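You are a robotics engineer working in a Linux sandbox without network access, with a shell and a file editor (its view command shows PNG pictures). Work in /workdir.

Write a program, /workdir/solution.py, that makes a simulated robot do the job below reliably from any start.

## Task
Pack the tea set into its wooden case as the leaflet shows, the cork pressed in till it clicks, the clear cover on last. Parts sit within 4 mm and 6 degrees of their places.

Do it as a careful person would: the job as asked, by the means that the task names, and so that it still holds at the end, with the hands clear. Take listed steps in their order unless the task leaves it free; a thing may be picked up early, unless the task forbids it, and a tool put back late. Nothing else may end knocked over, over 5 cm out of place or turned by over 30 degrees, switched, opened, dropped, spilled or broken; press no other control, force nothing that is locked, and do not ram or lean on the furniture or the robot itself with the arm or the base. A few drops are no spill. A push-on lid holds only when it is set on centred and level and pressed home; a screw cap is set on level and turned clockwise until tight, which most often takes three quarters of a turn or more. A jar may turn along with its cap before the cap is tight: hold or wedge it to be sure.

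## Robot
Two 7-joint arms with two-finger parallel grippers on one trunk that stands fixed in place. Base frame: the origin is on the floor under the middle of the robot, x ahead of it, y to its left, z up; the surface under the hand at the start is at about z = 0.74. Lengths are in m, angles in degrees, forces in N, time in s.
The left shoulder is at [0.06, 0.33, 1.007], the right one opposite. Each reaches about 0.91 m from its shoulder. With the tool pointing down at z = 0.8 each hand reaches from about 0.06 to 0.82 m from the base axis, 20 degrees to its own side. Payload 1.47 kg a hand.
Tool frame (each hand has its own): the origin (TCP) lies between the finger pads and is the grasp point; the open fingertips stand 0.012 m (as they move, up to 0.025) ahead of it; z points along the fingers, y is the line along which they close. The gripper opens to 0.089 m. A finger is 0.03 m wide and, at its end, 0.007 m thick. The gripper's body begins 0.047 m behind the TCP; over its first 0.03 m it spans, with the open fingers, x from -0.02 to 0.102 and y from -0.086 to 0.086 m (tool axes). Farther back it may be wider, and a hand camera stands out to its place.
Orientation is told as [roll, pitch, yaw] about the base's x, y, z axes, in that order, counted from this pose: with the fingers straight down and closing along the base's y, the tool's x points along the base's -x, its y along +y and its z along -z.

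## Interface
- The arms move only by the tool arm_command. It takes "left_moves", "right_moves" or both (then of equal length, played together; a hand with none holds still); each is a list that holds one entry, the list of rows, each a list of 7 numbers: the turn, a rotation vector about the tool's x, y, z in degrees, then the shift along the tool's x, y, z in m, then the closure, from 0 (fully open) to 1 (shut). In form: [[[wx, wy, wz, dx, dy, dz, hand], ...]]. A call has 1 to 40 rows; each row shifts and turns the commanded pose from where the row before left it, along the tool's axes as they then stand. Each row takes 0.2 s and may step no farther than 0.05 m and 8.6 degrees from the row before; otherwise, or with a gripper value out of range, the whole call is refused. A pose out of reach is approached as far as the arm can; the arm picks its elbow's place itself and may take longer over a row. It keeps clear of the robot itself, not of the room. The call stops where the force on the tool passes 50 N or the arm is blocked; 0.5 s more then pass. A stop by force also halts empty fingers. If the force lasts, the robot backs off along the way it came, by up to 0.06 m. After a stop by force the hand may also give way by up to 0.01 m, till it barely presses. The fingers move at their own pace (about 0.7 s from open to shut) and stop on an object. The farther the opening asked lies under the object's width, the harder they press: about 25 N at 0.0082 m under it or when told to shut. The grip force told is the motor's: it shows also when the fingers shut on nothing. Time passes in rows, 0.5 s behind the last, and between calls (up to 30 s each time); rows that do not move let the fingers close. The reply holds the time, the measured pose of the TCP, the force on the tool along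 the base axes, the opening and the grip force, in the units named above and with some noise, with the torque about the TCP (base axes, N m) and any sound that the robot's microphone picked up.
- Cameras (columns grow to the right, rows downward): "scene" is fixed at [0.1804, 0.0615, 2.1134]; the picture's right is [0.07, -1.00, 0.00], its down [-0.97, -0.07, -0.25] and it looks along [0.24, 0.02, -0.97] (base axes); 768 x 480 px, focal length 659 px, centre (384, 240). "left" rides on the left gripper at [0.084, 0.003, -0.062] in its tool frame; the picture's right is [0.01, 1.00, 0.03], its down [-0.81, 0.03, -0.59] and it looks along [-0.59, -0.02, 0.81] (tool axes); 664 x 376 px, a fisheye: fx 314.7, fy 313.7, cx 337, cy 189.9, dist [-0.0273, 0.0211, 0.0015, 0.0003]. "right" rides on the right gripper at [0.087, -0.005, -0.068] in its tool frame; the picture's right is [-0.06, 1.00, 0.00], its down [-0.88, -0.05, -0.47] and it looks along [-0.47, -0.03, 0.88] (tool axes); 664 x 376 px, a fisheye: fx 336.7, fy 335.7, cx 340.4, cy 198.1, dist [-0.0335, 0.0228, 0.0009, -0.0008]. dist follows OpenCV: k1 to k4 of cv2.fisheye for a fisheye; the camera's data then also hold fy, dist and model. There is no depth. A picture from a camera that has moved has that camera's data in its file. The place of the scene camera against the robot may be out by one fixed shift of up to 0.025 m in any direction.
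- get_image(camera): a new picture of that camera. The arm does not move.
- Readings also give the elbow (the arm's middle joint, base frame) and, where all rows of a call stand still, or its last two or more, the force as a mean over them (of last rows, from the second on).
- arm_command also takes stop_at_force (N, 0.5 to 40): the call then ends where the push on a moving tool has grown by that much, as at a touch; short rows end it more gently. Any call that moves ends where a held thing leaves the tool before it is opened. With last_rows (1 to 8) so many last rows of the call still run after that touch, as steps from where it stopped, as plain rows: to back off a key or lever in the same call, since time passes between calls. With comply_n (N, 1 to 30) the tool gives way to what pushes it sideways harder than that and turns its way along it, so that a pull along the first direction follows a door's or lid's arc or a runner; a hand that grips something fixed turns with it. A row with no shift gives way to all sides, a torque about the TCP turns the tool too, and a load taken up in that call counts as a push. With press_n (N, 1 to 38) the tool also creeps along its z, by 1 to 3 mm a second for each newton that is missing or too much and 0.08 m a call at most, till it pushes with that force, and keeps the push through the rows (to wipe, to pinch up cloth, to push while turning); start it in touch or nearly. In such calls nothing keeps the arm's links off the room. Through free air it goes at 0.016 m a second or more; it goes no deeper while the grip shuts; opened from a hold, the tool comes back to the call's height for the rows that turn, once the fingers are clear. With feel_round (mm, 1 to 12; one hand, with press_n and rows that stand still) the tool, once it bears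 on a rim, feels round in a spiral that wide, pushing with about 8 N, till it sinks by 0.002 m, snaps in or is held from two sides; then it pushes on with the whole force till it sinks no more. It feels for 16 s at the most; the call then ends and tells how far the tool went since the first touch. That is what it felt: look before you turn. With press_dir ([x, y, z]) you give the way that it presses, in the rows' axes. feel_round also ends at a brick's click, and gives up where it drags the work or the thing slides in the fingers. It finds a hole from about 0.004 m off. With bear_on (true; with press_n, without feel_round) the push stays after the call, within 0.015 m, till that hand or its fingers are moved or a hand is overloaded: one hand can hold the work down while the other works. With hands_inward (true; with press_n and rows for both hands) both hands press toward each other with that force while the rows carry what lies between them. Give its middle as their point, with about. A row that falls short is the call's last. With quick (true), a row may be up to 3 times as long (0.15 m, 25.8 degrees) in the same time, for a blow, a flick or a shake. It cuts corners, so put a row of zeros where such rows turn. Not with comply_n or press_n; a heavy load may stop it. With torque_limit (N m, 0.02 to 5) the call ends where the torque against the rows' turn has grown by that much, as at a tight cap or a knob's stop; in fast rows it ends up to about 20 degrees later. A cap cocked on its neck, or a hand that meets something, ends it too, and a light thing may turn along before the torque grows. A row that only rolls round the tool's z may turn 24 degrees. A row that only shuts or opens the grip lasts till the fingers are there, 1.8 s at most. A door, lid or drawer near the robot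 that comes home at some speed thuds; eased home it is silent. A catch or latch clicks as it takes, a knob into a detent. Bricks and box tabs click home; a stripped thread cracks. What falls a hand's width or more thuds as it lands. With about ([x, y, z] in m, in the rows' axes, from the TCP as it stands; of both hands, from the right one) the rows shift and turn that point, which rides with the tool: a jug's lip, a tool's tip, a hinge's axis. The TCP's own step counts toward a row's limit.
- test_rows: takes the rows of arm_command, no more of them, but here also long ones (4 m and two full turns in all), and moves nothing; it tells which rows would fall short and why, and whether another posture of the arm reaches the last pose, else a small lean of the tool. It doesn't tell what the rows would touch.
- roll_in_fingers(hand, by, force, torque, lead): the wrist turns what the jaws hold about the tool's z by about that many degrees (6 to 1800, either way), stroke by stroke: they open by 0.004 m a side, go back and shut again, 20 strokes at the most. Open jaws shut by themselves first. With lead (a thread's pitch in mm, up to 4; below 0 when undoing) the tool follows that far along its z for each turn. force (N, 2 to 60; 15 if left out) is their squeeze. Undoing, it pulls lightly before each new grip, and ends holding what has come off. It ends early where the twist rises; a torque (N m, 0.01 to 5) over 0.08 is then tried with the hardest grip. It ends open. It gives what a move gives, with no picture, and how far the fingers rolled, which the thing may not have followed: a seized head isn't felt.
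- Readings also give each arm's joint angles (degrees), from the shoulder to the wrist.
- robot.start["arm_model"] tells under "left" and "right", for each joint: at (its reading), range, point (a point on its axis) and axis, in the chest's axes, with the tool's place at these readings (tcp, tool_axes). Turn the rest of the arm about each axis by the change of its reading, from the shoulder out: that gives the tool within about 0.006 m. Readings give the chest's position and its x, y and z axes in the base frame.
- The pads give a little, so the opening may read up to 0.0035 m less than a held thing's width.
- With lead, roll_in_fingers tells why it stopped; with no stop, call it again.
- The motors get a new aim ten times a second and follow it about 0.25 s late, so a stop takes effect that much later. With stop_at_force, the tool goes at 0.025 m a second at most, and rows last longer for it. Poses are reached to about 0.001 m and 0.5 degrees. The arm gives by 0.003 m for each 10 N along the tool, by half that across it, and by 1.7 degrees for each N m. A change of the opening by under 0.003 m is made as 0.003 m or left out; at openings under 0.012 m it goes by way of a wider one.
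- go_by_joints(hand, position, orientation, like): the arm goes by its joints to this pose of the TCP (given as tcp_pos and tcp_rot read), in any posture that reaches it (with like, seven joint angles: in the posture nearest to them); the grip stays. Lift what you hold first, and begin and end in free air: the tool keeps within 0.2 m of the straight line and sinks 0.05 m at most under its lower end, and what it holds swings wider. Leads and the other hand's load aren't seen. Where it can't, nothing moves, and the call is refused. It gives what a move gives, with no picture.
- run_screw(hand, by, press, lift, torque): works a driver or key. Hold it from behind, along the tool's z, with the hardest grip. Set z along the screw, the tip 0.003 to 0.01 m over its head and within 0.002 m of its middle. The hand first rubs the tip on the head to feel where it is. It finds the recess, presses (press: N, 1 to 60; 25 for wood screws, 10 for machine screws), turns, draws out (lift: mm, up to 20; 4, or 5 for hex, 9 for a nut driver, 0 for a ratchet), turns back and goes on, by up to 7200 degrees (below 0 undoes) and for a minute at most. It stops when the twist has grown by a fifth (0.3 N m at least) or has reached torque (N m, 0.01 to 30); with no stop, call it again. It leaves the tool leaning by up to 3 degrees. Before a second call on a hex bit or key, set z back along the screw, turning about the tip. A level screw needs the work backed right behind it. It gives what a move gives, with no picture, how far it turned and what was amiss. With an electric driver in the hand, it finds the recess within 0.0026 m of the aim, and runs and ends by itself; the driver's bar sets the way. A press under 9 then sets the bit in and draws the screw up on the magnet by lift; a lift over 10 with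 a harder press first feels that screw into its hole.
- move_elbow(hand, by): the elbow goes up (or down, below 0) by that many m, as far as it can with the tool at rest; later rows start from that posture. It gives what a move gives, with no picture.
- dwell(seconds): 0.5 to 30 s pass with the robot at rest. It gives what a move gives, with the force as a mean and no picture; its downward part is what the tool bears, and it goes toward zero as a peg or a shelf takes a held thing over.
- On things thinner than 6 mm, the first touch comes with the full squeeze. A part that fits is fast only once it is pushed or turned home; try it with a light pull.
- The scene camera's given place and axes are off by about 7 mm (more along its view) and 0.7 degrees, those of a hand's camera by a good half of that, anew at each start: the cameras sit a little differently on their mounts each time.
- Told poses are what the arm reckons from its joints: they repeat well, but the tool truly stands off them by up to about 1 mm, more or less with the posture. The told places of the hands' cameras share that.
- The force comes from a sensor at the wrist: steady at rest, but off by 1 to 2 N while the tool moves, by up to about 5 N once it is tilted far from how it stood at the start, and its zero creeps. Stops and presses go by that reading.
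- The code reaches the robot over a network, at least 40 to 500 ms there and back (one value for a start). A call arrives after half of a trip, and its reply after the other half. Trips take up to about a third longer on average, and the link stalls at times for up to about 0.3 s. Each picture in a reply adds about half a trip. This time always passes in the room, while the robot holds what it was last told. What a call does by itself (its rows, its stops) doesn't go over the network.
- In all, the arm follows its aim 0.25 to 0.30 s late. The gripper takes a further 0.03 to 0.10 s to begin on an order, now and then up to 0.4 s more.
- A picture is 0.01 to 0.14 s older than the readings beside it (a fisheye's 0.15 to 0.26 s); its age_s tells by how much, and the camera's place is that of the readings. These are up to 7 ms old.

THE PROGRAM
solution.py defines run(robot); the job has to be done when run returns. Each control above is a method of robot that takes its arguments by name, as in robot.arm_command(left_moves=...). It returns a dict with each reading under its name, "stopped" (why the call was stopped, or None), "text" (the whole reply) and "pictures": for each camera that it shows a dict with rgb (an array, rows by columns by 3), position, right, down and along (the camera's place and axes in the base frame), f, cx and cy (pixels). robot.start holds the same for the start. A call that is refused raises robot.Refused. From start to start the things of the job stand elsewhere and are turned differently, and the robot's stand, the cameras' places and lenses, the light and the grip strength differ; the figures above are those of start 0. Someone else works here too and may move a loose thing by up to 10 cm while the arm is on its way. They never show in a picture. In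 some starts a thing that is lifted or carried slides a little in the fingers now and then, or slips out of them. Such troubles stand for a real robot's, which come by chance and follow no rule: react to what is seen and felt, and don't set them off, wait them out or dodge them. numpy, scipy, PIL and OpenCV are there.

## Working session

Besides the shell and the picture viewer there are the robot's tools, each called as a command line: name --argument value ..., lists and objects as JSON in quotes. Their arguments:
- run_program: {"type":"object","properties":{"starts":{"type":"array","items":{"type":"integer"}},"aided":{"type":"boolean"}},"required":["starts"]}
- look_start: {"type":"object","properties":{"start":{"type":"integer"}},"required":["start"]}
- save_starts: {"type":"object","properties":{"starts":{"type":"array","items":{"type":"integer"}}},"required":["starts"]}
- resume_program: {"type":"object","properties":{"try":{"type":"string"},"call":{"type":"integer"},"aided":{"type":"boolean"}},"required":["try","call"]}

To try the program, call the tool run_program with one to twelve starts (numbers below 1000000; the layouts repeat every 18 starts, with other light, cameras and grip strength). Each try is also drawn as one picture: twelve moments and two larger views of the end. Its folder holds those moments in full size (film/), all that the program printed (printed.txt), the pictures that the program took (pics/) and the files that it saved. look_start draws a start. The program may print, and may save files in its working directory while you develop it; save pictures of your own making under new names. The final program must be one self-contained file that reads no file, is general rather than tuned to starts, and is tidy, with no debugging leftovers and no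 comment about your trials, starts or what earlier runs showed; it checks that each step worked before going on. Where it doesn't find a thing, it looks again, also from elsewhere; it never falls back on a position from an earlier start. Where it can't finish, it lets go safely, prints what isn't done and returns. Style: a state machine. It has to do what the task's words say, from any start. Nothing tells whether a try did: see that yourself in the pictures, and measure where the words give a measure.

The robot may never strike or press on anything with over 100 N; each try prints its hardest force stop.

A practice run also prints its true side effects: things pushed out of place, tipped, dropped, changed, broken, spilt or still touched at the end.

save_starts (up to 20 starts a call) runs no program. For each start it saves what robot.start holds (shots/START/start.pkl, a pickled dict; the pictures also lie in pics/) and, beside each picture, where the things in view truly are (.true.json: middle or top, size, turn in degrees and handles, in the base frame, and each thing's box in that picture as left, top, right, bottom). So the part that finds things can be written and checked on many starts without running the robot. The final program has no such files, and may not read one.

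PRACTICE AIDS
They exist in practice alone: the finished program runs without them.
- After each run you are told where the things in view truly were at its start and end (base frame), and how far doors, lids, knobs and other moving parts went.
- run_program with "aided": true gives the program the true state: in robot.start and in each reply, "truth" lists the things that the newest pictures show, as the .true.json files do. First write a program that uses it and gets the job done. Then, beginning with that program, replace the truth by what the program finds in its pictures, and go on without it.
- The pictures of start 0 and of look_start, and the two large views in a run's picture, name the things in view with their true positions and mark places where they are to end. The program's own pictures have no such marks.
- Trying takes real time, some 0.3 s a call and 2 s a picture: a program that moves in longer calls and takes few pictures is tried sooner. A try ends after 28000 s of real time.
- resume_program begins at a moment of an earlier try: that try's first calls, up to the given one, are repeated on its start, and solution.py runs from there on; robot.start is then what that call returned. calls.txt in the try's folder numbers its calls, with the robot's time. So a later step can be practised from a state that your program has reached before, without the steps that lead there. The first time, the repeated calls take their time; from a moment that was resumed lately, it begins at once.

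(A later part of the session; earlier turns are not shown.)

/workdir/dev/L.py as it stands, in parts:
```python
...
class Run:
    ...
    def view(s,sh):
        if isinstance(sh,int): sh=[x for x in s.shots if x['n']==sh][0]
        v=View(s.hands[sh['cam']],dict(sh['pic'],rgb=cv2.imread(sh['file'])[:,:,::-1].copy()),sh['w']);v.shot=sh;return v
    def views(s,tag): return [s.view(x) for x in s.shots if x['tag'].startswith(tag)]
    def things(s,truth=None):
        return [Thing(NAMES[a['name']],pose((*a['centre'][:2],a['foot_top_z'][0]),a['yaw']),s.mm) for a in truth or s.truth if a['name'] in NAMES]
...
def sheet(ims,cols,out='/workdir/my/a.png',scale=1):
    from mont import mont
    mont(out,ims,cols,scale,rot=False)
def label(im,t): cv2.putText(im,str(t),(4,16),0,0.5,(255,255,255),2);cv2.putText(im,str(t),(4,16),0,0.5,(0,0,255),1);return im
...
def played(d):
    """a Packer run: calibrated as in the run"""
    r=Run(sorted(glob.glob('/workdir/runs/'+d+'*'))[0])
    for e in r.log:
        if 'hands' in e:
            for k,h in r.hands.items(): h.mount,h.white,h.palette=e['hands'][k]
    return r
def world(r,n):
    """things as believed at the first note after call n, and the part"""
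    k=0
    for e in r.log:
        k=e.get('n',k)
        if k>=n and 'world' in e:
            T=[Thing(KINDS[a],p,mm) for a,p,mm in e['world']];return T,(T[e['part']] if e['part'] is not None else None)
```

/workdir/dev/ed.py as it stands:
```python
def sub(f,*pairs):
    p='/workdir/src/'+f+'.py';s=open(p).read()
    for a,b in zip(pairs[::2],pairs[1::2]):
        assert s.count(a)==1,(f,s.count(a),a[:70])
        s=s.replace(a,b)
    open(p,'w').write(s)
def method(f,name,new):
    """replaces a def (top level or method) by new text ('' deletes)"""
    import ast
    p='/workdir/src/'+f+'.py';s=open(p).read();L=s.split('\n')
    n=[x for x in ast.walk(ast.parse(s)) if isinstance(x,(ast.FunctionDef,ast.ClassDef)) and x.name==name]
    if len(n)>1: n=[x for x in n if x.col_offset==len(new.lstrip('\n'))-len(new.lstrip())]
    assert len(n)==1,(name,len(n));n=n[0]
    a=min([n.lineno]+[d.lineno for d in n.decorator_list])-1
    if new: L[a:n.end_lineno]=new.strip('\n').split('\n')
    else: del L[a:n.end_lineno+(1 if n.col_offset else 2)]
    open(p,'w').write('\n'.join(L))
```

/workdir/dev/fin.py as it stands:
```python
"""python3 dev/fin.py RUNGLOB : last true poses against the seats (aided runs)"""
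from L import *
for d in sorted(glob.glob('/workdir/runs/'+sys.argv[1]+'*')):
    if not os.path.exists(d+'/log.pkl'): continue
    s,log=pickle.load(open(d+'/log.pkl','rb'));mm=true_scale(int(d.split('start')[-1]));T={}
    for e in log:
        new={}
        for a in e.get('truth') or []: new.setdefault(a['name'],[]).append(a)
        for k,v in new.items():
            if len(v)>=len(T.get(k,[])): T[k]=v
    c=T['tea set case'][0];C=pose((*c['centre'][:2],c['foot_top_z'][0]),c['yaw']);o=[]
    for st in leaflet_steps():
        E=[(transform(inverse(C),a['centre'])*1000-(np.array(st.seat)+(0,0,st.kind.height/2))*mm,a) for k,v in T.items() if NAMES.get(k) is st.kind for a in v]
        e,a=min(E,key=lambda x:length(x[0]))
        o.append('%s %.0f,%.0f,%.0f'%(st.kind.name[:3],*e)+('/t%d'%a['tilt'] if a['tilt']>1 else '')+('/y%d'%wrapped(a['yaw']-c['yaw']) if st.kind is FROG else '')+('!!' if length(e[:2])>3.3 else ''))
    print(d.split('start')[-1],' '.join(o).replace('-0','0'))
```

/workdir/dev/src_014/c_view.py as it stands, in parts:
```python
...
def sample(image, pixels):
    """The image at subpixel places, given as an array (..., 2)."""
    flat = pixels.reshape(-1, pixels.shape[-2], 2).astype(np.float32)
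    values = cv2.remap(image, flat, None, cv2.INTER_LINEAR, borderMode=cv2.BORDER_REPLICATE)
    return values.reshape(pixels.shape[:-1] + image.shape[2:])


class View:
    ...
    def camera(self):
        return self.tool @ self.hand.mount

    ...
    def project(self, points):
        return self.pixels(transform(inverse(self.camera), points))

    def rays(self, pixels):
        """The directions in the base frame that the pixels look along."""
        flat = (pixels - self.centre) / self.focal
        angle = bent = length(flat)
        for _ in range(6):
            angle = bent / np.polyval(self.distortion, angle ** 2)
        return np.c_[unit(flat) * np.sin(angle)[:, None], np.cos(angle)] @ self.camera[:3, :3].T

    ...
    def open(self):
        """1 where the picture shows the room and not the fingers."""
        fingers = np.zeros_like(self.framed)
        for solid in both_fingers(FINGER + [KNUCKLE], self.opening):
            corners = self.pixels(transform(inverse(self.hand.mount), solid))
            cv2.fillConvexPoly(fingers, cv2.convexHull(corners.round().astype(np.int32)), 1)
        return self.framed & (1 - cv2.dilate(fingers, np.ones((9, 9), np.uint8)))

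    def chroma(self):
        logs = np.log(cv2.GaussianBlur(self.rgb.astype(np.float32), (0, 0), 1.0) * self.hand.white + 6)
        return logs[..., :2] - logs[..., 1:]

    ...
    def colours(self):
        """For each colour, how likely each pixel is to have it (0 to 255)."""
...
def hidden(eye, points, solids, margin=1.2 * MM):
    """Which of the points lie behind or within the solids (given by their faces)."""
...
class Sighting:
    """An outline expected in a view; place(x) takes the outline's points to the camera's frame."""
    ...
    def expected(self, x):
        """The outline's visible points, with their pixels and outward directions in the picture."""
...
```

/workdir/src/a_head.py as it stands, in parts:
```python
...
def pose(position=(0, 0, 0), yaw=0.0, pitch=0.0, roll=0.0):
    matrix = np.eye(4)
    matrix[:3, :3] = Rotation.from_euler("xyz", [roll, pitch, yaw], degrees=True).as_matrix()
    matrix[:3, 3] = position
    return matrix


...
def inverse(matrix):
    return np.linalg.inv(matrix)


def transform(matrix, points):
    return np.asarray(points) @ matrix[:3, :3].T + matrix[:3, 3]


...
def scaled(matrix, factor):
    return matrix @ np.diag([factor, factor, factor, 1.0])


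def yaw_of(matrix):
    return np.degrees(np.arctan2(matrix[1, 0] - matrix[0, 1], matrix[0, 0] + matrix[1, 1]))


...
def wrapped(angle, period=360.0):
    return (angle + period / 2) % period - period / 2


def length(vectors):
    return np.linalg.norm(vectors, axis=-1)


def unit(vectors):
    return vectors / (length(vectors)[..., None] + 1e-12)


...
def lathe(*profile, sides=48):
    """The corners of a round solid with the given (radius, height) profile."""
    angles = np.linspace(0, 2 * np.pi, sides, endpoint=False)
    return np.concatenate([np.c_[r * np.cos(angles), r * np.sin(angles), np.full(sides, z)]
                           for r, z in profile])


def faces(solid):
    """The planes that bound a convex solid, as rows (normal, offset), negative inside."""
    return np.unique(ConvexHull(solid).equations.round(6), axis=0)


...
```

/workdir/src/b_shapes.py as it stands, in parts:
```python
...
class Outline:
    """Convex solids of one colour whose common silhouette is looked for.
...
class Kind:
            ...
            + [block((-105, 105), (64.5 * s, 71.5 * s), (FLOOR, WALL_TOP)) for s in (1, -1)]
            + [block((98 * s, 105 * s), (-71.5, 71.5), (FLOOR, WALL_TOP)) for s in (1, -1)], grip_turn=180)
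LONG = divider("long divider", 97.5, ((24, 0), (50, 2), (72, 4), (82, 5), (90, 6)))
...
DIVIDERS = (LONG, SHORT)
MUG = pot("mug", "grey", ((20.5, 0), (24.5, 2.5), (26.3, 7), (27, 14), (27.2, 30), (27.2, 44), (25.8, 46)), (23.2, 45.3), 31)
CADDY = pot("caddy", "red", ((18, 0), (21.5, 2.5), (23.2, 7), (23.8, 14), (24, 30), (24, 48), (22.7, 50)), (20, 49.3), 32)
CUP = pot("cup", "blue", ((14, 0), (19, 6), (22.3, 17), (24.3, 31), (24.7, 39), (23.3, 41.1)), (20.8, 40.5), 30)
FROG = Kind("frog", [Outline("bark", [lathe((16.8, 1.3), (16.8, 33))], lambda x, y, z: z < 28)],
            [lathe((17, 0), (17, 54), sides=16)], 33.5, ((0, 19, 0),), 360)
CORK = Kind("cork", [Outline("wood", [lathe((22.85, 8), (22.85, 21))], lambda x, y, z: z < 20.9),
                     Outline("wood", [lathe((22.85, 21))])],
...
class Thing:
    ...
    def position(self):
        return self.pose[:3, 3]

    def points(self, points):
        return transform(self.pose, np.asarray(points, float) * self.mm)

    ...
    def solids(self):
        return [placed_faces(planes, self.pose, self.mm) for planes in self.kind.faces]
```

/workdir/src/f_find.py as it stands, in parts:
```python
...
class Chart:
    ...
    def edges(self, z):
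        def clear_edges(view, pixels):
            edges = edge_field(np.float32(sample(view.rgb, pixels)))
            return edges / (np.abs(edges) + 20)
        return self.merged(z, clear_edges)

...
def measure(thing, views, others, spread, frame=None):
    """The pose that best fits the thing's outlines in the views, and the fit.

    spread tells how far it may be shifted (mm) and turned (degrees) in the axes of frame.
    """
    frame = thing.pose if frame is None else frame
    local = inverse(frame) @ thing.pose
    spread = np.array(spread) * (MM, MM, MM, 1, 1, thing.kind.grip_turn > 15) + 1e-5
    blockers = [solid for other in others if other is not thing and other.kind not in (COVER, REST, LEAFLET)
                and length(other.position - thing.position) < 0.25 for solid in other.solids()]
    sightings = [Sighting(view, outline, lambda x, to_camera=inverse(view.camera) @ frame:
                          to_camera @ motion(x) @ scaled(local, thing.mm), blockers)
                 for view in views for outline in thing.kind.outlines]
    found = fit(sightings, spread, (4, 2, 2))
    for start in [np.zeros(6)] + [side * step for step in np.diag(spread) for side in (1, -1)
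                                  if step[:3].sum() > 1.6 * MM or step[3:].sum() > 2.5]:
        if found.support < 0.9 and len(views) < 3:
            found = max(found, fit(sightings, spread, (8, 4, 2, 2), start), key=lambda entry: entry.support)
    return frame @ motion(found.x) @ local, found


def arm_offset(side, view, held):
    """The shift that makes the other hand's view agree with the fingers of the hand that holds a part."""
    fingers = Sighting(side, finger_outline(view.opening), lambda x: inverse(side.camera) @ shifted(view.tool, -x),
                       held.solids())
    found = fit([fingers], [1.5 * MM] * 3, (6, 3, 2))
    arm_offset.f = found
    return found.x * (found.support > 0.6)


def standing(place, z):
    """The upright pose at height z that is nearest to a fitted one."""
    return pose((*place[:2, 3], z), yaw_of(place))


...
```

```bash
cd /workdir && cat runs/017_start3/printed.txt; cd dev; python3 t18.py 016; python3 fin.py 016; cat held.py
```

```text
 358.1 [0.5034, 0.0361, 0.8301] [0.0, 0.4, -124.3] [0.6, 0.2, 0.4] [-0.04, 0.1, 0.0] 
 360.9 [0.5027, 0.0362, 0.8594] [0.0, 0.4, -124.3] [0.4, 0.0, 0.1] [0.0, 0.07, -0.01] 
touch 363.6 [0.5029, 0.036, 0.8426] [0.0, 0.4, -124.3] [0.1, 0.2, 0.2] [-0.02, 0.05, -0.01] stopped in row 11 (left hand): the force on the tool changed by as much as was asked; the 
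comply 10 365.9 [0.5039, 0.0357, 0.8423] [0.0, 0.0, -124.4] [-1.2, 0.8, 9.1] [0.0, 0.1, 0.0] 
comply 20 368.1 [0.5035, 0.0359, 0.8412] [0.6, 0.1, -124.4] [-0.9, 0.6, 19.1] [0.01, 0.15, -0.01] heard: snap
comply 30 370.3 [0.5036, 0.0358, 0.8411] [0.7, 0.1, -124.4] [-1.6, 1.3, 31.0] [0.03, 0.19, 0.0] 
comply 38 372.5 [0.5035, 0.0358, 0.841] [1.2, 0.2, -124.4] [-0.7, 0.9, 38.3] [-0.01, 0.16, -0.01] 
still 373.5 [0.5035, 0.0358, 0.841] [1.2, 0.2, -124.4] [-0.4, 1.0, 38.3] [-0.04, 0.18, -0.01] 
up 374.7 [0.4949, 0.0417, 0.8435] [-0.8, 0.0, -124.4] [0.7, -0.1, 0.1] [0.01, 0.11, -0.01] 
touch 376.2 [0.4951, 0.0415, 0.8414] [-0.9, 0.0, -124.4] [0.3, 0.1, 0.3] [-0.02, 0.06, -0.02] stopped in row 4 (left hand): the force on the tool changed by as much as was asked; the c
plain 379.2 [0.4984, 0.039, 0.8411] [0.0, 0.1, -124.4] [-9.8, 8.2, 38.6] [0.07, 0.41, -0.02] 
still 380.2 [0.4986, 0.0388, 0.8411] [0.1, 0.1, -124.4] [-8.6, 6.8, 37.6] [0.1, 0.36, -0.01] 
up 381.4 [0.4949, 0.0426, 0.8478] [-1.0, -0.1, -124.4] [0.7, 0.2, 0.0] [-0.03, 0.11, 0.0] 
up 382.6 [0.4962, 0.0411, 0.9085] [-0.9, -0.1, -124.4] [0.7, 0.4, 0.4] [-0.08, 0.11, 0.0] 
caddy x z pitch sup footx: median [ 0.6 -0.4  0.3  0.9  0.7] mad [0.6 0.6 0.1 0.1 0.7]
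     0 a75 z26 -0.1±0.4 | a105 z50 -0.1±0.2 | a135 z50 -0.1±0.6 | a165 z50 -0.0±0.4
     1 a15 z49 0.2±0.3 | a45 z49 0.1±0.2
     2 a15 z2 0.3±0.3 | a45 z3 0.7±0.5
frog x z pitch sup footx: median [ 0.1 -0.4  1.2  0.9  0.9] mad [0.5 0.5 1.5 0.1 1.1]
     0 a15 z1 -0.1±0.5 | a45 z1 0.3±0.4 | a75 z5 0.4±0.3
mug x z pitch sup footx: median [ 0.8 -0.6  0.3  0.9  1. ] mad [0.2 0.2 0.1 0.  0.1]
     0 a75 z26 0.3±0.2 | a105 z46 0.1±0.2 | a135 z46 0.0±0.2 | a165 z46 -0.0±0.2
     1 a15 z45 0.2±0.1 | a45 z45 0.1±0.2 | a75 z45 -0.3±0.3
     2 a15 z3 0.6±0.1 | a45 z3 0.5±0.2
cork x z pitch sup footx: median [ 0.3 -0.6 -0.3  0.9  0.2] mad [0.4 0.5 0.4 0.1 0.5]
     0 a15 z8 -0.0±0.3 | a45 z8 0.0±0.3 | a75 z8 0.0±0.1
     1 a15 z21 -0.4±0.4 | a45 z21 -0.0±0.4 | a135 z21 0.3±0.4 | a165 z21 0.5±0.4
infuser x z pitch sup footx: median [ 0.   0.1 -0.2  1.  -0.2] mad [0.5 0.3 0.1 0.  0.5]
     0 a15 z40 -0.2±0.3 | a45 z40 0.0±0.5 | a135 z40 0.1±0.3 | a165 z40 0.2±0.3
     1 a15 z40 0.0±0.3 | a45 z40 -0.0±0.2 | a75 z40 0.1±0.2
lid x z pitch sup footx: median [ 0.1 -0.5  0.8  1.   0.6] mad [0.4 0.3 0.7 0.  0.3]
     0 a15 z8 -0.0±0.3 | a45 z8 -0.1±0.5 | a75 z10 0.3±0.1 | a105 z11 0.2±0.5 | a165 z29 -0.1±0.4
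cup x z pitch sup footx: median [-0.7  0.6 -0.6  0.8 -1.2] mad [0.6 0.4 0.4 0.1 1. ]
     0 a45 z26 0.3±0.3 | a75 z28 0.1±0.2 | a105 z41 0.2±0.3 | a135 z41 0.0±0.3 | a165 z41 -0.1±0.3
     1 a15 z40 0.1±0.3 | a45 z40 -0.1±0.2 | a75 z40 -0.5±0.4
     2 a15 z6 -0.9±0.4 | a45 z6 -0.6±0.4
cover x z pitch sup footx: median [-0.2 -0.1 -0.   1.  -0. ] mad [0.1 1.2 0.2 0.  0.3]
     0 a45 z91 0.3±0.4 | a75 z91 0.2±0.4 | a105 z91 0.0±0.4
     1 a15 z102 -0.0±0.1
19 lon 0,0,1 sho 0,0,1 sho 0,-1,1 cad -1,2,1 fro -1,0,1/y-57 mug -4,-2,1!! cor -1,3,0 inf -4,-2,2!! lid -5,-4,2!! cup -1,0,1 cup 0,0,1 cup 0,0,1 cov 0,1,1
22 lon 0,0,1 sho 0,1,1 sho 0,-1,1 cad 1,-1,0 fro -1,0,0/y-107 mug 3,-3,0!! cor 1,-1,-2 inf 1,-2,0 lid 0,0,1 cup 0,1,1 cup 0,0,1 cup 1,1,1 cov 1,1,1
23 lon 0,0,1 sho 1,-1,1 sho 0,1,1 cad -2,2,1 fro 2,1,1/y171 mug -3,2,1!! cor -2,3,0!! inf -4,2,2!! lid -5,2,2!! cup 2,0,2 cup -3,0,2 cup -1,2,2 cov 1,1,1
24 lon 0,0,1 sho 0,0,1 sho 0,0,1 cad 3,2,0!! fro 1,-3,0/y-177 mug -2,-4,0!! cor 3,2,-1!! inf -2,-5,0!! lid -2,-6,1!! cup 1,2,1 cup 0,0,1 cup 1,1,1 cov 87,-5,15/t10!!
25 lon 1,0,1 sho 1,0,1 sho 1,0,1 cad -3,4,1!! fro -2,0,1/y-81 mug 2,-3,1!! cor -2,5,-1!! inf 3,-4,1!! lid 2,-4,1!! cup 0,1,1 cup 2,-1,1 cup 4,1,1!! cov 1,1,0
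3 lon 0,0,1 sho 0,-1,1 sho 0,1,1 cad -5,-1,1!! fro 0,1,0/y8 mug -3,-1,1!! cor -5,-1,0!! inf -5,-1,1!! lid -6,0,1!! cup -1,0,1 cup 0,1,1 cup -1,2,1 cov -1,1,1
from L import *
def held_views(prefix,kinds):
    """(run, view, part at its grasp-time pose in the tool, others, truth) for the first aim pictures"""
    for d in sorted(glob.glob('/workdir/runs/'+prefix+'*')):
        r=played(d.split('/')[-1]);n=0;last=None;h=None
        for e in r.log:
            if e['call']=='arm_command': last=e
            if e['call']=='note' and e['text'].startswith('grip'):
                T=[Thing(KINDS[a],p,mm) for a,p,mm in e['world']];p=T[e['part']];H=r.hands[last['side']];H.read(last);k=0
                h=as_gripped(H.tool,p.pose,inverse(p.pose)@H.tool)
            if e['call']=='get_image' and e['stack'][0]=='aim' and p.kind in kinds and k<2:
                k+=1;v=r.view(e['n']);yield r,v,replace(p,pose=v.tool@h),[t for t in T if t is not p],e.get('truth')
if __name__=='__main__':
    ims=[label(show(v,[p],z=2,crop=(460,400)),'%d %d'%(r.n,v.shot['n'])) for r,v,p,o,t in list(held_views('016_start2[35]',(MUG,CADDY,FROG)))[::2]]
    sheet(ims,3)
```

```bash
cd /workdir/dev && python3 - <<'E'
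from ed import *
sub('b_shapes','((20.5, 0), (24.5, 2.5), (26.3, 7)','((21, 0), (25, 2.2), (26.5, 7)','((18, 0), (21.5, 2.5), (23.2, 7)','((18.5, 0), (22, 2.3), (23.4, 7)','((14, 0), (19, 6), (22.3, 17)','((13.3, 0), (18, 6), (22.2, 17)')
E
python3 t18.py 016 | grep -A3 -E '^(cup|mug|caddy)'; python3 - <<'E'
import cv2
a=cv2.imread('/workdir/runs/003_start15/pics/008_right.png');b=cv2.imread('/workdir/runs/003_start15/pics/018_right.png')
import numpy as np
cv2.imwrite('/workdir/my/a.png',cv2.resize(np.vstack([a[::-1,::-1],b[::-1,::-1]]),None,fx=1.6,fy=1.6,interpolation=cv2.INTER_CUBIC))
E
```

```text
caddy x z pitch sup footx: median [-0.1 -0.  -0.1  0.9 -0.2] mad [0.5 0.6 0.2 0.1 0.7]
     0 a75 z26 -0.1±0.2 | a105 z50 -0.1±0.2 | a135 z50 -0.1±0.6 | a165 z50 -0.0±0.4
     1 a15 z49 0.2±0.3 | a45 z49 0.1±0.2
     2 a15 z2 -0.2±0.3 | a45 z3 0.0±0.4
--
mug x z pitch sup footx: median [ 0.3 -0.3 -0.2  0.9  0.2] mad [0.3 0.2 0.1 0.  0.3]
     0 a75 z26 0.3±0.2 | a105 z46 0.1±0.2 | a135 z46 0.0±0.2 | a165 z46 -0.0±0.2
     1 a15 z45 0.2±0.1 | a45 z45 0.1±0.2 | a75 z45 -0.3±0.3
     2 a15 z2 0.0±0.1 | a45 z3 0.1±0.1
--
cup x z pitch sup footx: median [ 0.2 -0.1  0.2  0.9  0.4] mad [0.6 0.4 0.3 0.  0.6]
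     0 a45 z26 0.3±0.2 | a75 z28 0.1±0.2 | a105 z41 0.2±0.3 | a135 z41 0.0±0.3 | a165 z41 -0.1±0.3
     1 a15 z40 0.1±0.3 | a45 z40 -0.1±0.2 | a75 z40 -0.5±0.4
     2 a15 z6 -0.0±0.4 | a45 z6 0.2±0.5
```

View /workdir/my/a.png

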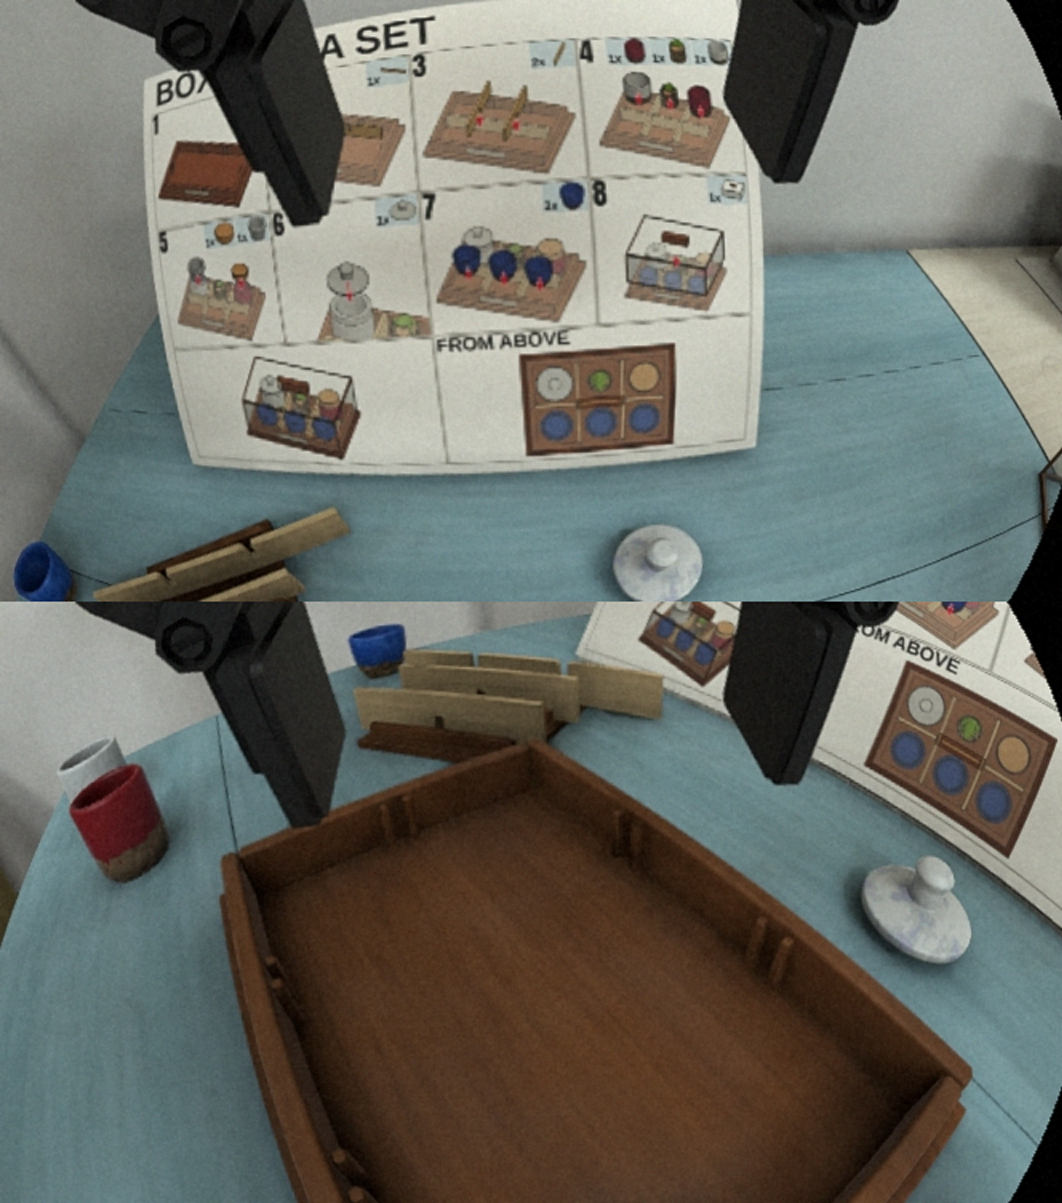

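```bash
cd /workdir/dev && cat > frog.py <<'E'
from L import *
def frog_views(prefixes=('014','015','016'),states=('locate','check')):
    for pre in prefixes:
      for d in sorted(glob.glob('/workdir/runs/'+pre+'*')):
        r=played(d.split('/')[-1])
        for sh in r.shots:
            if sh['stack'][0] in states and sh['tag'].endswith('frog') or (sh['stack'][0] in states and world(r,sh['n'])[1] is not None and world(r,sh['n'])[1].kind is FROG):
                T,p=world(r,sh['n']);a=[x for x in sh['truth'] or [] if x['name']=='tea frog']
                if a and p is not None and p.kind is FROG:
                    v=r.view(sh);t=Thing(FROG,pose((*a[0]['centre'][:2],a[0]['foot_top_z'][0]),a[0]['yaw']),r.mm)
                    yield r,v,t,[x for x in T if x is not p]
if __name__=='__main__':
    ims=[]
    for f,c in (('008',(600,381)),('008',(404,322)),('018',(969,729-601.6))):
        a=cv2.imread(f'/workdir/runs/003_start15/pics/{f}_right.png')[::-1,::-1].copy()
        ims.append(cv2.resize(cv2.getRectSubPix(a,(30,30),(c[0]/1.6,c[1]/1.6)),(240,240),interpolation=cv2.INTER_CUBIC))
    for r,v,t,o in list(frog_views(('016',)))[:17]:
        g=np.linspace(-30,30,240);P=t.points(np.dstack(np.meshgrid(g,-g,[46])))
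        im=(255*(sample(v.rgb,v.project(P))[:,:,::-1]/255.)**0.7).astype(np.uint8)
        ims.append(label(im.copy(),'%d %d'%(r.n,v.shot['n'])))
    sheet(ims,5)
E
python3 frog.py
```

```text
(no output)
```

View /workdir/my/a.png

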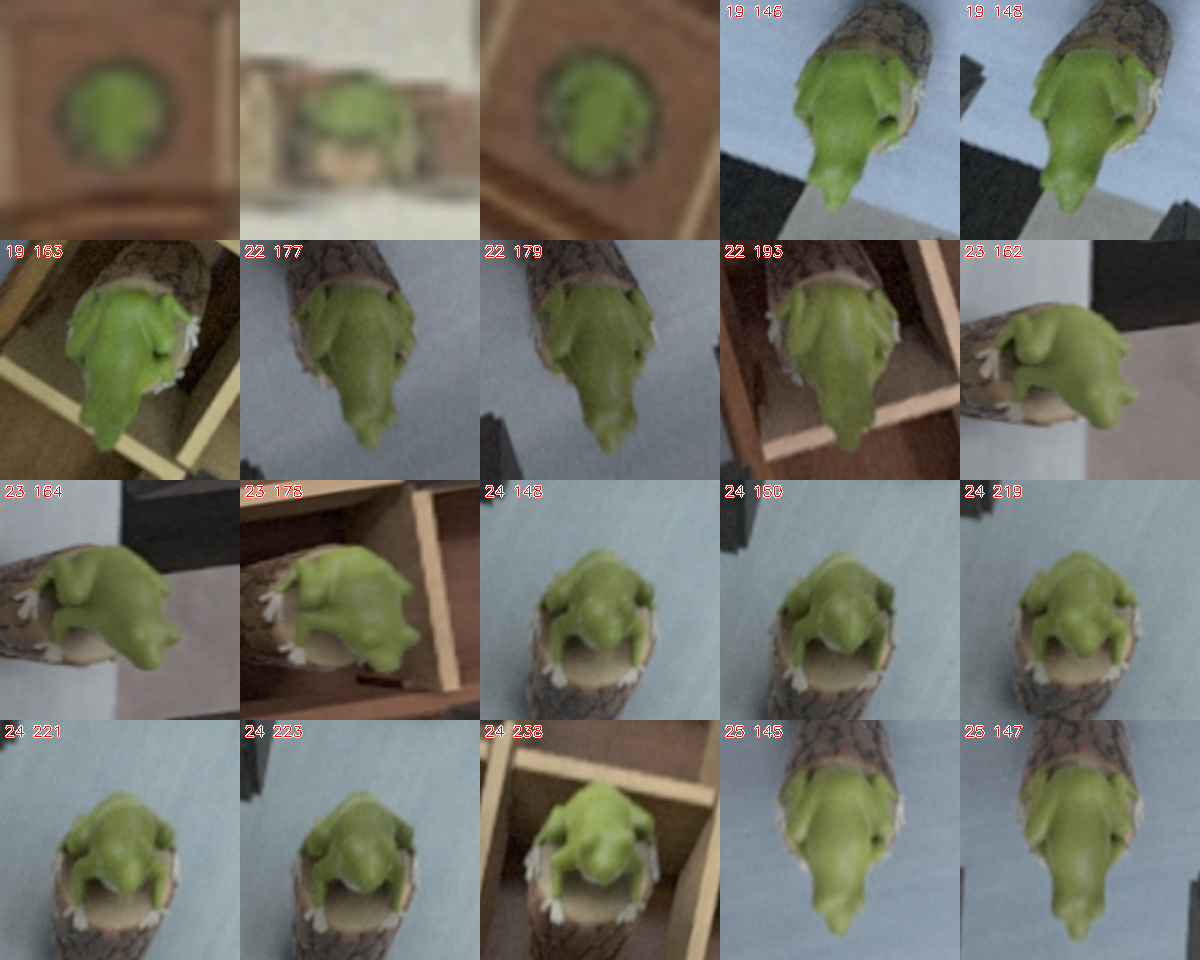

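```bash
cd /workdir/dev && cat > frog2.py <<'E'
from L import *
from scipy.optimize import least_squares
D=[]
if not os.path.exists('/tmp/frog.pkl'):
  for d in sorted(glob.glob('/workdir/runs/01[456]_*')):
    r=played(d.split('/')[-1]);seen=[]
    for sh in r.shots:
        a=[x for x in sh['truth'] or [] if x['name']=='tea frog']
        if not a or a[0]['tilt']>1 or sh['stack'][0] not in('locate','check','survey','calibrate'): continue
        t=Thing(FROG,pose((*a[0]['centre'][:2],a[0]['centre'][2]-a[0]['size'][2]/2),a[0]['yaw']),r.mm)
        e=transform(inverse(t.pose),sh['pic']['position'])
        if length(e)>0.26 or any(length(e-s)<0.02 for s in seen): continue
        v=r.view(sh);P=t.points(lathe((19,33),(19,58),sides=12));px=v.project(P)
        if not sample(v.open,px).all(): continue
        if hidden(v.camera[:3,3],P,[s for u in r.things(sh['truth']) if u.kind not in(FROG,CASE) for s in u.solids()]).any(): continue
        seen.append(e)
        m=np.zeros(v.open.shape,np.uint8);cv2.fillConvexPoly(m,cv2.convexHull(px.round().astype(np.int32)),1)
        ch=v.chroma()[...,1];g=(v.colours['green']>128)&(m>0)
        C=cv2.findContours(g.astype(np.uint8),cv2.RETR_EXTERNAL,cv2.CHAIN_APPROX_NONE)[0]
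        if not C: continue
        c=max(C,key=len)[:,0].astype(float);c=gaussian_filter1d(c,1.5,axis=0,mode='wrap')
        n=unit(np.roll(c,-1,0)-np.roll(c,1,0))[:,::-1]*(1,-1);off=np.arange(-3,3.1,0.25)
        pr=sample(v.rgb.astype(np.float32),c[:,None]+n[:,None]*off[:,None]);sl=length(gaussian_filter1d(pr,3,axis=1,order=1,mode='nearest'))*np.exp(-off**2/18)
        c=c+n*off[sl.argmax(1)][:,None]
        D.append((transform(inverse(t.pose),v.camera[:3,3])/t.mm,v.rays(c[::2])@t.pose[:3,:3],d.split('/')[-1],sh['n'],t.pose,a[0]['size'][2]/t.mm))
  pickle.dump(D,open('/tmp/frog.pkl','wb'))
D=pickle.load(open('/tmp/frog.pkl','rb'));print(len(D),np.histogram([np.degrees(np.arctan2(abs(d[0][0]),d[0][1])) for d in D],range(0,181,20))[0],np.mean([d[5] for d in D]))
E=np.concatenate([np.tile(d[0],(len(d[1]),1)) for d in D]);R=np.concatenate([d[1] for d in D]);I=np.concatenate([np.full(len(d[1]),i) for i,d in enumerate(D)])
# solids: hull of balls; first ones are mirrored into one hull, the rest as two limbs
B=np.array([[2.5,10,39,5],[2.5,2,43.5,6.5],[1.5,-6,49,4.7],[0,-13,51.5,1.7],[3.5,-9,52.5,2.2],[7,10,38,3],[11.5,1,41,2.7],[13,5,34.5,1.3],[9.5,-3,41,2],[9,-8,35,1.5]])
def spheres(B):
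    M=lambda b:b*(-1,1,1,1);L=lambda a,b,n=7:np.linspace(a,b,n)
    h=np.r_[L(B[0],B[1],4),L(B[1],B[2],4),L(B[2],B[3])]
    s=np.r_[h,B[4:5],L(B[5],B[6]),L(B[5],B[7]),L(B[8],B[9])]
    return np.r_[s,M(s),h*(0,1,1,1)]
off=np.zeros((len(D),3))
def res(x,off):
    S=spheres(x.reshape(-1,4));e=E-off[I];al=R@S[:,:3].T-(e*R).sum(1)[:,None]
    d2=(S[:,:3]**2).sum(1)-2*e@S[:,:3].T+(e*e).sum(1)[:,None]-al**2
    return (np.sqrt(np.maximum(d2,0))-S[:,3]).min(1)
x=B.ravel().copy()
for it in range(3):
    x=least_squares(lambda x:np.r_[res(x,off),(x-B.ravel())*0.5],x,loss='cauchy',f_scale=0.5,max_nfev=20).x
    for k in range(5):
        r0=res(x,off);J=np.stack([(res(x,off+0.05*u)-r0)/0.05 for u in np.eye(3)],1);w=1/(1+(r0/0.5)**2)
        for i in range(len(D)):
            m=I==i;off[i]-=np.linalg.solve(J[m].T*w[m]@J[m]+np.eye(3)*2,J[m].T@(w[m]*r0[m])+2*off[i])
    off-=off.mean(0);r0=res(x,off);print(np.median(abs(r0)),(abs(r0)<0.5).mean(),off.std(0))
print(x.reshape(-1,4).round(1).tolist())
E
time python3 frog2.py
```

```text
Traceback (most recent call last):
  File "/workdir/dev/frog2.py", line 6, in <module>
    r=played(d.split('/')[-1]);seen=[]
  File "/workdir/dev/L.py", line 65, in played
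    r=Run(sorted(glob.glob('/workdir/runs/'+d+'*'))[0])
  File "/workdir/dev/L.py", line 14, in __init__
    s.start,s.log=pickle.load(open(d+'/log.pkl','rb')); s.start['pictures']=s.start['pics']
                              ~~~~^^^^^^^^^^^^^^^^^^^
FileNotFoundError: [Errno 2] No such file or directory: '/workdir/runs/014_start19/log.pkl'

real	0m0.433s
user	0m0.557s
sys	0m0.060s
```

```bash
cd /workdir/dev && sed -i "s|    r=played(d.split('/')\[-1\]);seen=\[\]|    if not os.path.exists(d+'/log.pkl'): continue\n    r=played(d.split('/')[-1]);seen=[]|" frog2.py && time python3 frog2.py
```

```text
33 [4 4 1 2 8 1 2 6 5] 54.182423026989056
0.2805173183753791 0.7363584147041929 [0.309 0.412 0.223]
0.2536983907810936 0.7825962090752441 [0.381 0.506 0.248]
0.251384082679384 0.786042504307869 [0.403 0.534 0.247]
[[1.7, 8.7, 41.4, 6.6], [1.7, 2.0, 45.2, 7.0], [7.3, -8.5, 48.0, 0.7], [1.5, -16.9, 54.0, 0.7], [3.1, -7.8, 53.2, 3.4], [9.5, 14.4, 38.4, 0.7], [11.4, 3.1, 44.1, 2.7], [16.9, 3.5, 37.7, 1.2], [9.9, -3.7, 41.7, 2.5], [10.6, -10.8, 37.6, 0.8]]
real	0m23.032s
user	0m33.229s
sys	0m5.526s
```

```bash
cd /workdir/dev && sed -i "s|^B=np.array.*|B=np.array([[1.7,8.7,41.4,6.6],[1.7,2,45.2,7],[1.2,-7,51,4.8],[0.3,-14.5,53.5,2.2],[3.5,-10.5,54,2.2],[8,12,39,2.2],[11.4,3.1,44.1,2.7],[14.5,5,38,1.5],[9.9,-3.7,41.7,2.5],[10,-9,38,1.5]])|; s|(x-B.ravel())\*0.5\]|np.tile(x-B.ravel(),20)*0.2]|" frog2.py && time python3 frog2.py
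```

```text
33 [4 4 1 2 8 1 2 6 5] 54.182423026989056
0.29826926088045014 0.7208500861573808 [0.314 0.369 0.222]
0.25873476991969174 0.7650775416427341 [0.39  0.512 0.27 ]
0.2510763950308965 0.7771395749569213 [0.412 0.539 0.281]
[[1.6, 8.7, 41.4, 6.6], [1.7, -0.7, 45.3, 7.0], [1.4, -7.6, 50.3, 4.9], [1.2, -16.1, 53.7, 0.5], [3.8, -8.0, 53.5, 2.7], [9.0, 15.8, 38.7, 0.4], [11.4, 3.2, 44.0, 2.7], [15.8, 5.1, 37.8, 1.2], [9.9, -3.7, 41.7, 2.5], [10.5, -10.4, 37.7, 1.0]]
real	0m18.833s
user	0m30.778s
sys	0m6.128s
```

```bash
cd /workdir/dev && python3 - <<'E'
from ed import *
sub('a_head','def faces(solid):','''def balls(*spheres):
    """The corners of the convex solid that wraps the spheres, each given as (x, y, z, radius)."""
    angles = np.radians(np.arange(-80, 81, 20))
    globe = lathe(*zip(np.cos(angles), np.sin(angles)), sides=16)
    return np.concatenate([centre + radius * globe for *centre, radius in spheres])


def mirrored(*solids):
    return [solid * (side, 1, 1) for solid in solids for side in (1, -1)]


def faces(solid):''')
sub('b_shapes','''FROG = Kind("frog", [Outline("bark", [lathe((16.8, 1.3), (16.8, 33))], lambda x, y, z: z < 28)],
            [lathe((17, 0), (17, 54), sides=16)], 33.5, ((0, 19, 0),), 360)
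''','''FROG_BODY = balls((1.6, 8.7, 41.4, 6.6), (1.7, -0.7, 45.3, 7), (1.4, -7.6, 50.3, 4.9), (1.2, -16, 53.7, 0.6))
FROG_LIMBS = mirrored(balls((3.8, -8, 53.5, 2.7)), balls((9.9, -3.7, 41.7, 2.5), (10.5, -10.4, 37.7, 1)),
                      balls((9, 15.8, 38.7, 0.4), (11.4, 3.2, 44, 2.7), (15.8, 5.1, 37.8, 1.2)))
FROG = Kind("frog", [Outline("bark", [lathe((16.8, 1.3), (16.8, 33))], lambda x, y, z: z < 28),
                     Outline("green", [np.concatenate(mirrored(FROG_BODY)), *FROG_LIMBS])],
            [lathe((17, 0), (17, 55), sides=16)], 33.5, ((0, 19, 0),), 360)
''','for s in (1, -1)], grip_turn=180)','for s in (1, -1)], period=180)')
sub('f_find','thing.kind.grip_turn > 15','thing.kind.period > 15','def arm_offset(','''def facing_pose(thing, views, others):
    """The thing's pose, turned the way in which it best fits the views."""
    fits = [measure(replace(thing, pose=thing.pose @ pose(yaw=turn)), views, others, (1, 1, 0.3, 0, 0, 15))
            for turn in range(0, 360, 40)]
    return standing(max(fits, key=lambda entry: entry[1].support)[0], thing.position[2])


def arm_offset(''')
E
cat > frog3.py <<'E'
from L import *
rng=np.random.default_rng(0)
for d in sorted(glob.glob('/workdir/runs/01[456]_*/log.pkl')):
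    r=played(d.split('/')[-2]);o=[]
    for sh in r.shots:
        if sh['stack'][0] not in('locate','check','aim'): continue
        w=world(r,sh['n']);a=[x for x in sh['truth'] or [] if x['name']=='tea frog']
        if not w or not a or w[1] is None or w[1].kind is not FROG: continue
        T,p=w;v=r.view(sh);t0=time.time();oth=[t for t in T if t is not p]
        if sh['stack'][0]=='aim':
            p.pose=p.pose@pose(yaw=a[0]['yaw']-yaw_of(p.pose)+3);P,f=measure(p,[v],oth,(2,0.3,2,0.1,3,3),v.tool@pose((0,0,0.015)))
        else:
            p.pose=facing_pose(p,[v],oth);P,f=measure(p,[v],oth,(3,3,0.3,0,0,2))
        o.append('%s %.1f s%.2f e%.1f'%(sh['stack'][0][0],wrapped(yaw_of(P)-a[0]['yaw']),f.support,1000*length(transform(P,(0,0,27*p.mm))-a[0]['centre'])))
    if o: print(r.n,'%.1fs'%(time.time()-t0),' | '.join(o[:9]))
E
python3 frog3.py
```

```text
19 1.0s l 1.3 s0.72 e1.5 | l 0.5 s0.68 e0.7 | a 6.2 s0.79 e2.2 | a 3.6 s0.76 e2.6 | c 1.6 s0.60 e2.4
22 1.0s l -0.2 s0.77 e0.8 | l -0.1 s0.75 e0.8 | a 1.6 s0.90 e1.8 | a 0.8 s0.90 e2.8 | c -0.6 s0.61 e2.6
23 0.9s l -1.2 s0.78 e1.0 | l -1.0 s0.73 e1.1 | a -0.1 s0.74 e1.5 | a 0.7 s0.78 e1.7 | c 0.4 s0.70 e1.3
24 1.1s l -1.5 s0.70 e0.8 | l -1.5 s0.64 e1.2 | a 1.3 s0.72 e1.1 | a 2.9 s0.65 e4.5 | a 2.4 s0.75 e1.3 | a 0.3 s0.67 e1.7 | a 4.0 s0.70 e1.8 | a 0.6 s0.65 e1.1 | a 1.7 s0.72 e1.4
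25 1.0s l 0.2 s0.74 e1.1 | l 0.9 s0.75 e1.2 | a -1.2 s0.82 e1.2 | a 0.7 s0.75 e4.5 | c -2.4 s0.64 e2.9
3 1.0s l 1.7 s0.73 e0.9 | l 1.2 s0.69 e0.8 | a 0.6 s0.82 e1.0 | a -0.0 s0.74 e2.0 | c 0.6 s0.67 e2.5
```

```bash
cd /workdir/dev && cat > frog4.py <<'E'
from L import *
ims=[]
def marks(v,t,oth,z=3,size=(300,330)):
    im=cv2.resize((255*(v.rgb[:,:,::-1]/255.)**.7).astype(np.uint8),None,fx=z,fy=z,interpolation=cv2.INTER_CUBIC)
    for o in t.kind.outlines:
        s=Sighting(v,o,lambda x:inverse(v.camera)@scaled(t.pose,t.mm),[s for u in oth if u.kind not in(COVER,LEAFLET,REST) for s in u.solids()]);_,px,n=s.expected(0);_,f,n,w=s.edges(0,2)
        for u,g in zip((px+.5)*z-.5,(w>0.2)&(length(f-px)<1.2)): cv2.circle(im,(int(u[0]*16),int(u[1]*16)),20,(0,255,255) if g else (0,0,255),-1,cv2.LINE_AA,4)
    c=(v.project(t.points([[0,0,t.kind.height*.6]]))[0]+.5)*z
    return cv2.getRectSubPix(im,size,(float(c[0]),float(c[1])))[::-1,::-1].copy()
if __name__=='__main__':
  for d in sorted(glob.glob('/workdir/runs/016_*/log.pkl')):
    r=played(d.split('/')[-2]);o=[];k=0
    for sh in r.shots:
        if sh['stack'][0] not in('locate','check','aim'): continue
        w=world(r,sh['n']);a=[x for x in sh['truth'] or [] if x['name']=='tea frog']
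        if not w or not a or w[1] is None or w[1].kind is not FROG: continue
        k+=1
        if k>4 and sh['stack'][0]!='check': continue
        T,p=w;v=r.view(sh);oth=[t for t in T if t is not p]
        p.pose=p.pose@pose(yaw=a[0]['yaw']-yaw_of(p.pose)+2)
        if sh['stack'][0]=='aim': p.pose,f=measure(p,[v],oth,(2,0.3,1,0.1,3,0.2),v.tool@pose((0,0,0.015)))
        else: p.pose,f=measure(p,[v],oth,(3,3,0.3,0,0,2))
        o.append('%s s%.2f %s'%(sh['stack'][0][0],f.support,(1000*(p.points((0,0,27.1))-a[0]['centre'])@v.tool[:3,:3]).round(1)))
        if k in(2,4) or k>4: ims.append(marks(v,p,oth))
    print(r.n,' | '.join(o))
  sheet(ims[:12],4)
E
python3 frog4.py
```

```text
19 l s0.71 [ 0.8  1.2 -0.7] | l s0.69 [ 0.3  0.3 -0.7] | a s0.74 [ 0.2 -0.6 -1.1] | a s0.69 [ 0.9 -0.1 -1.7] | c s0.60 [ 0.6 -0.4 -2.4]
22 l s0.75 [ 0.1  0.8 -0.3] | l s0.74 [-0.1  0.7 -0.3] | a s0.88 [ 0.4  0.8 -1.1] | a s0.83 [ 0.9  0.5 -1.6] | c s0.63 [ 1.3  0.6 -2.2]
23 l s0.79 [ 0.6 -0.7  0.5] | l s0.75 [ 0.3 -0.9  0.5] | a s0.68 [-0.6  0.1  0.4] | a s0.79 [-1.2 -0.7 -0. ] | c s0.71 [ 0.5 -1.2 -0.5]
24 l s0.70 [ 0.2 -0.7 -0.3] | l s0.61 [ 0.6 -1.  -0.2] | a s0.66 [ 0.2  0.8 -1.4] | a s0.65 [-0.2  0.6 -1.7] | c s0.71 [ 1.3 -0.6 -0.1] | c s0.53 [ 1.4  0.3 -3.5]
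25 l s0.76 [-1.  -0.3  0.1] | l s0.76 [-1.1 -0.5  0.1] | a s0.70 [-0.1  1.  -0.5] | a s0.73 [-0.4  0.4 -1.2] | c s0.59 [ 0.5  0.1 -2.9]
3 l s0.72 [ 0.1 -0.6 -0.8] | l s0.69 [ 0.3 -0.3 -0.7] | a s0.74 [-0.5 -0.7 -0.4] | a s0.73 [ 0.6 -0.7 -1.9] | c s0.65 [ 1.5 -0.8 -1.9]
```

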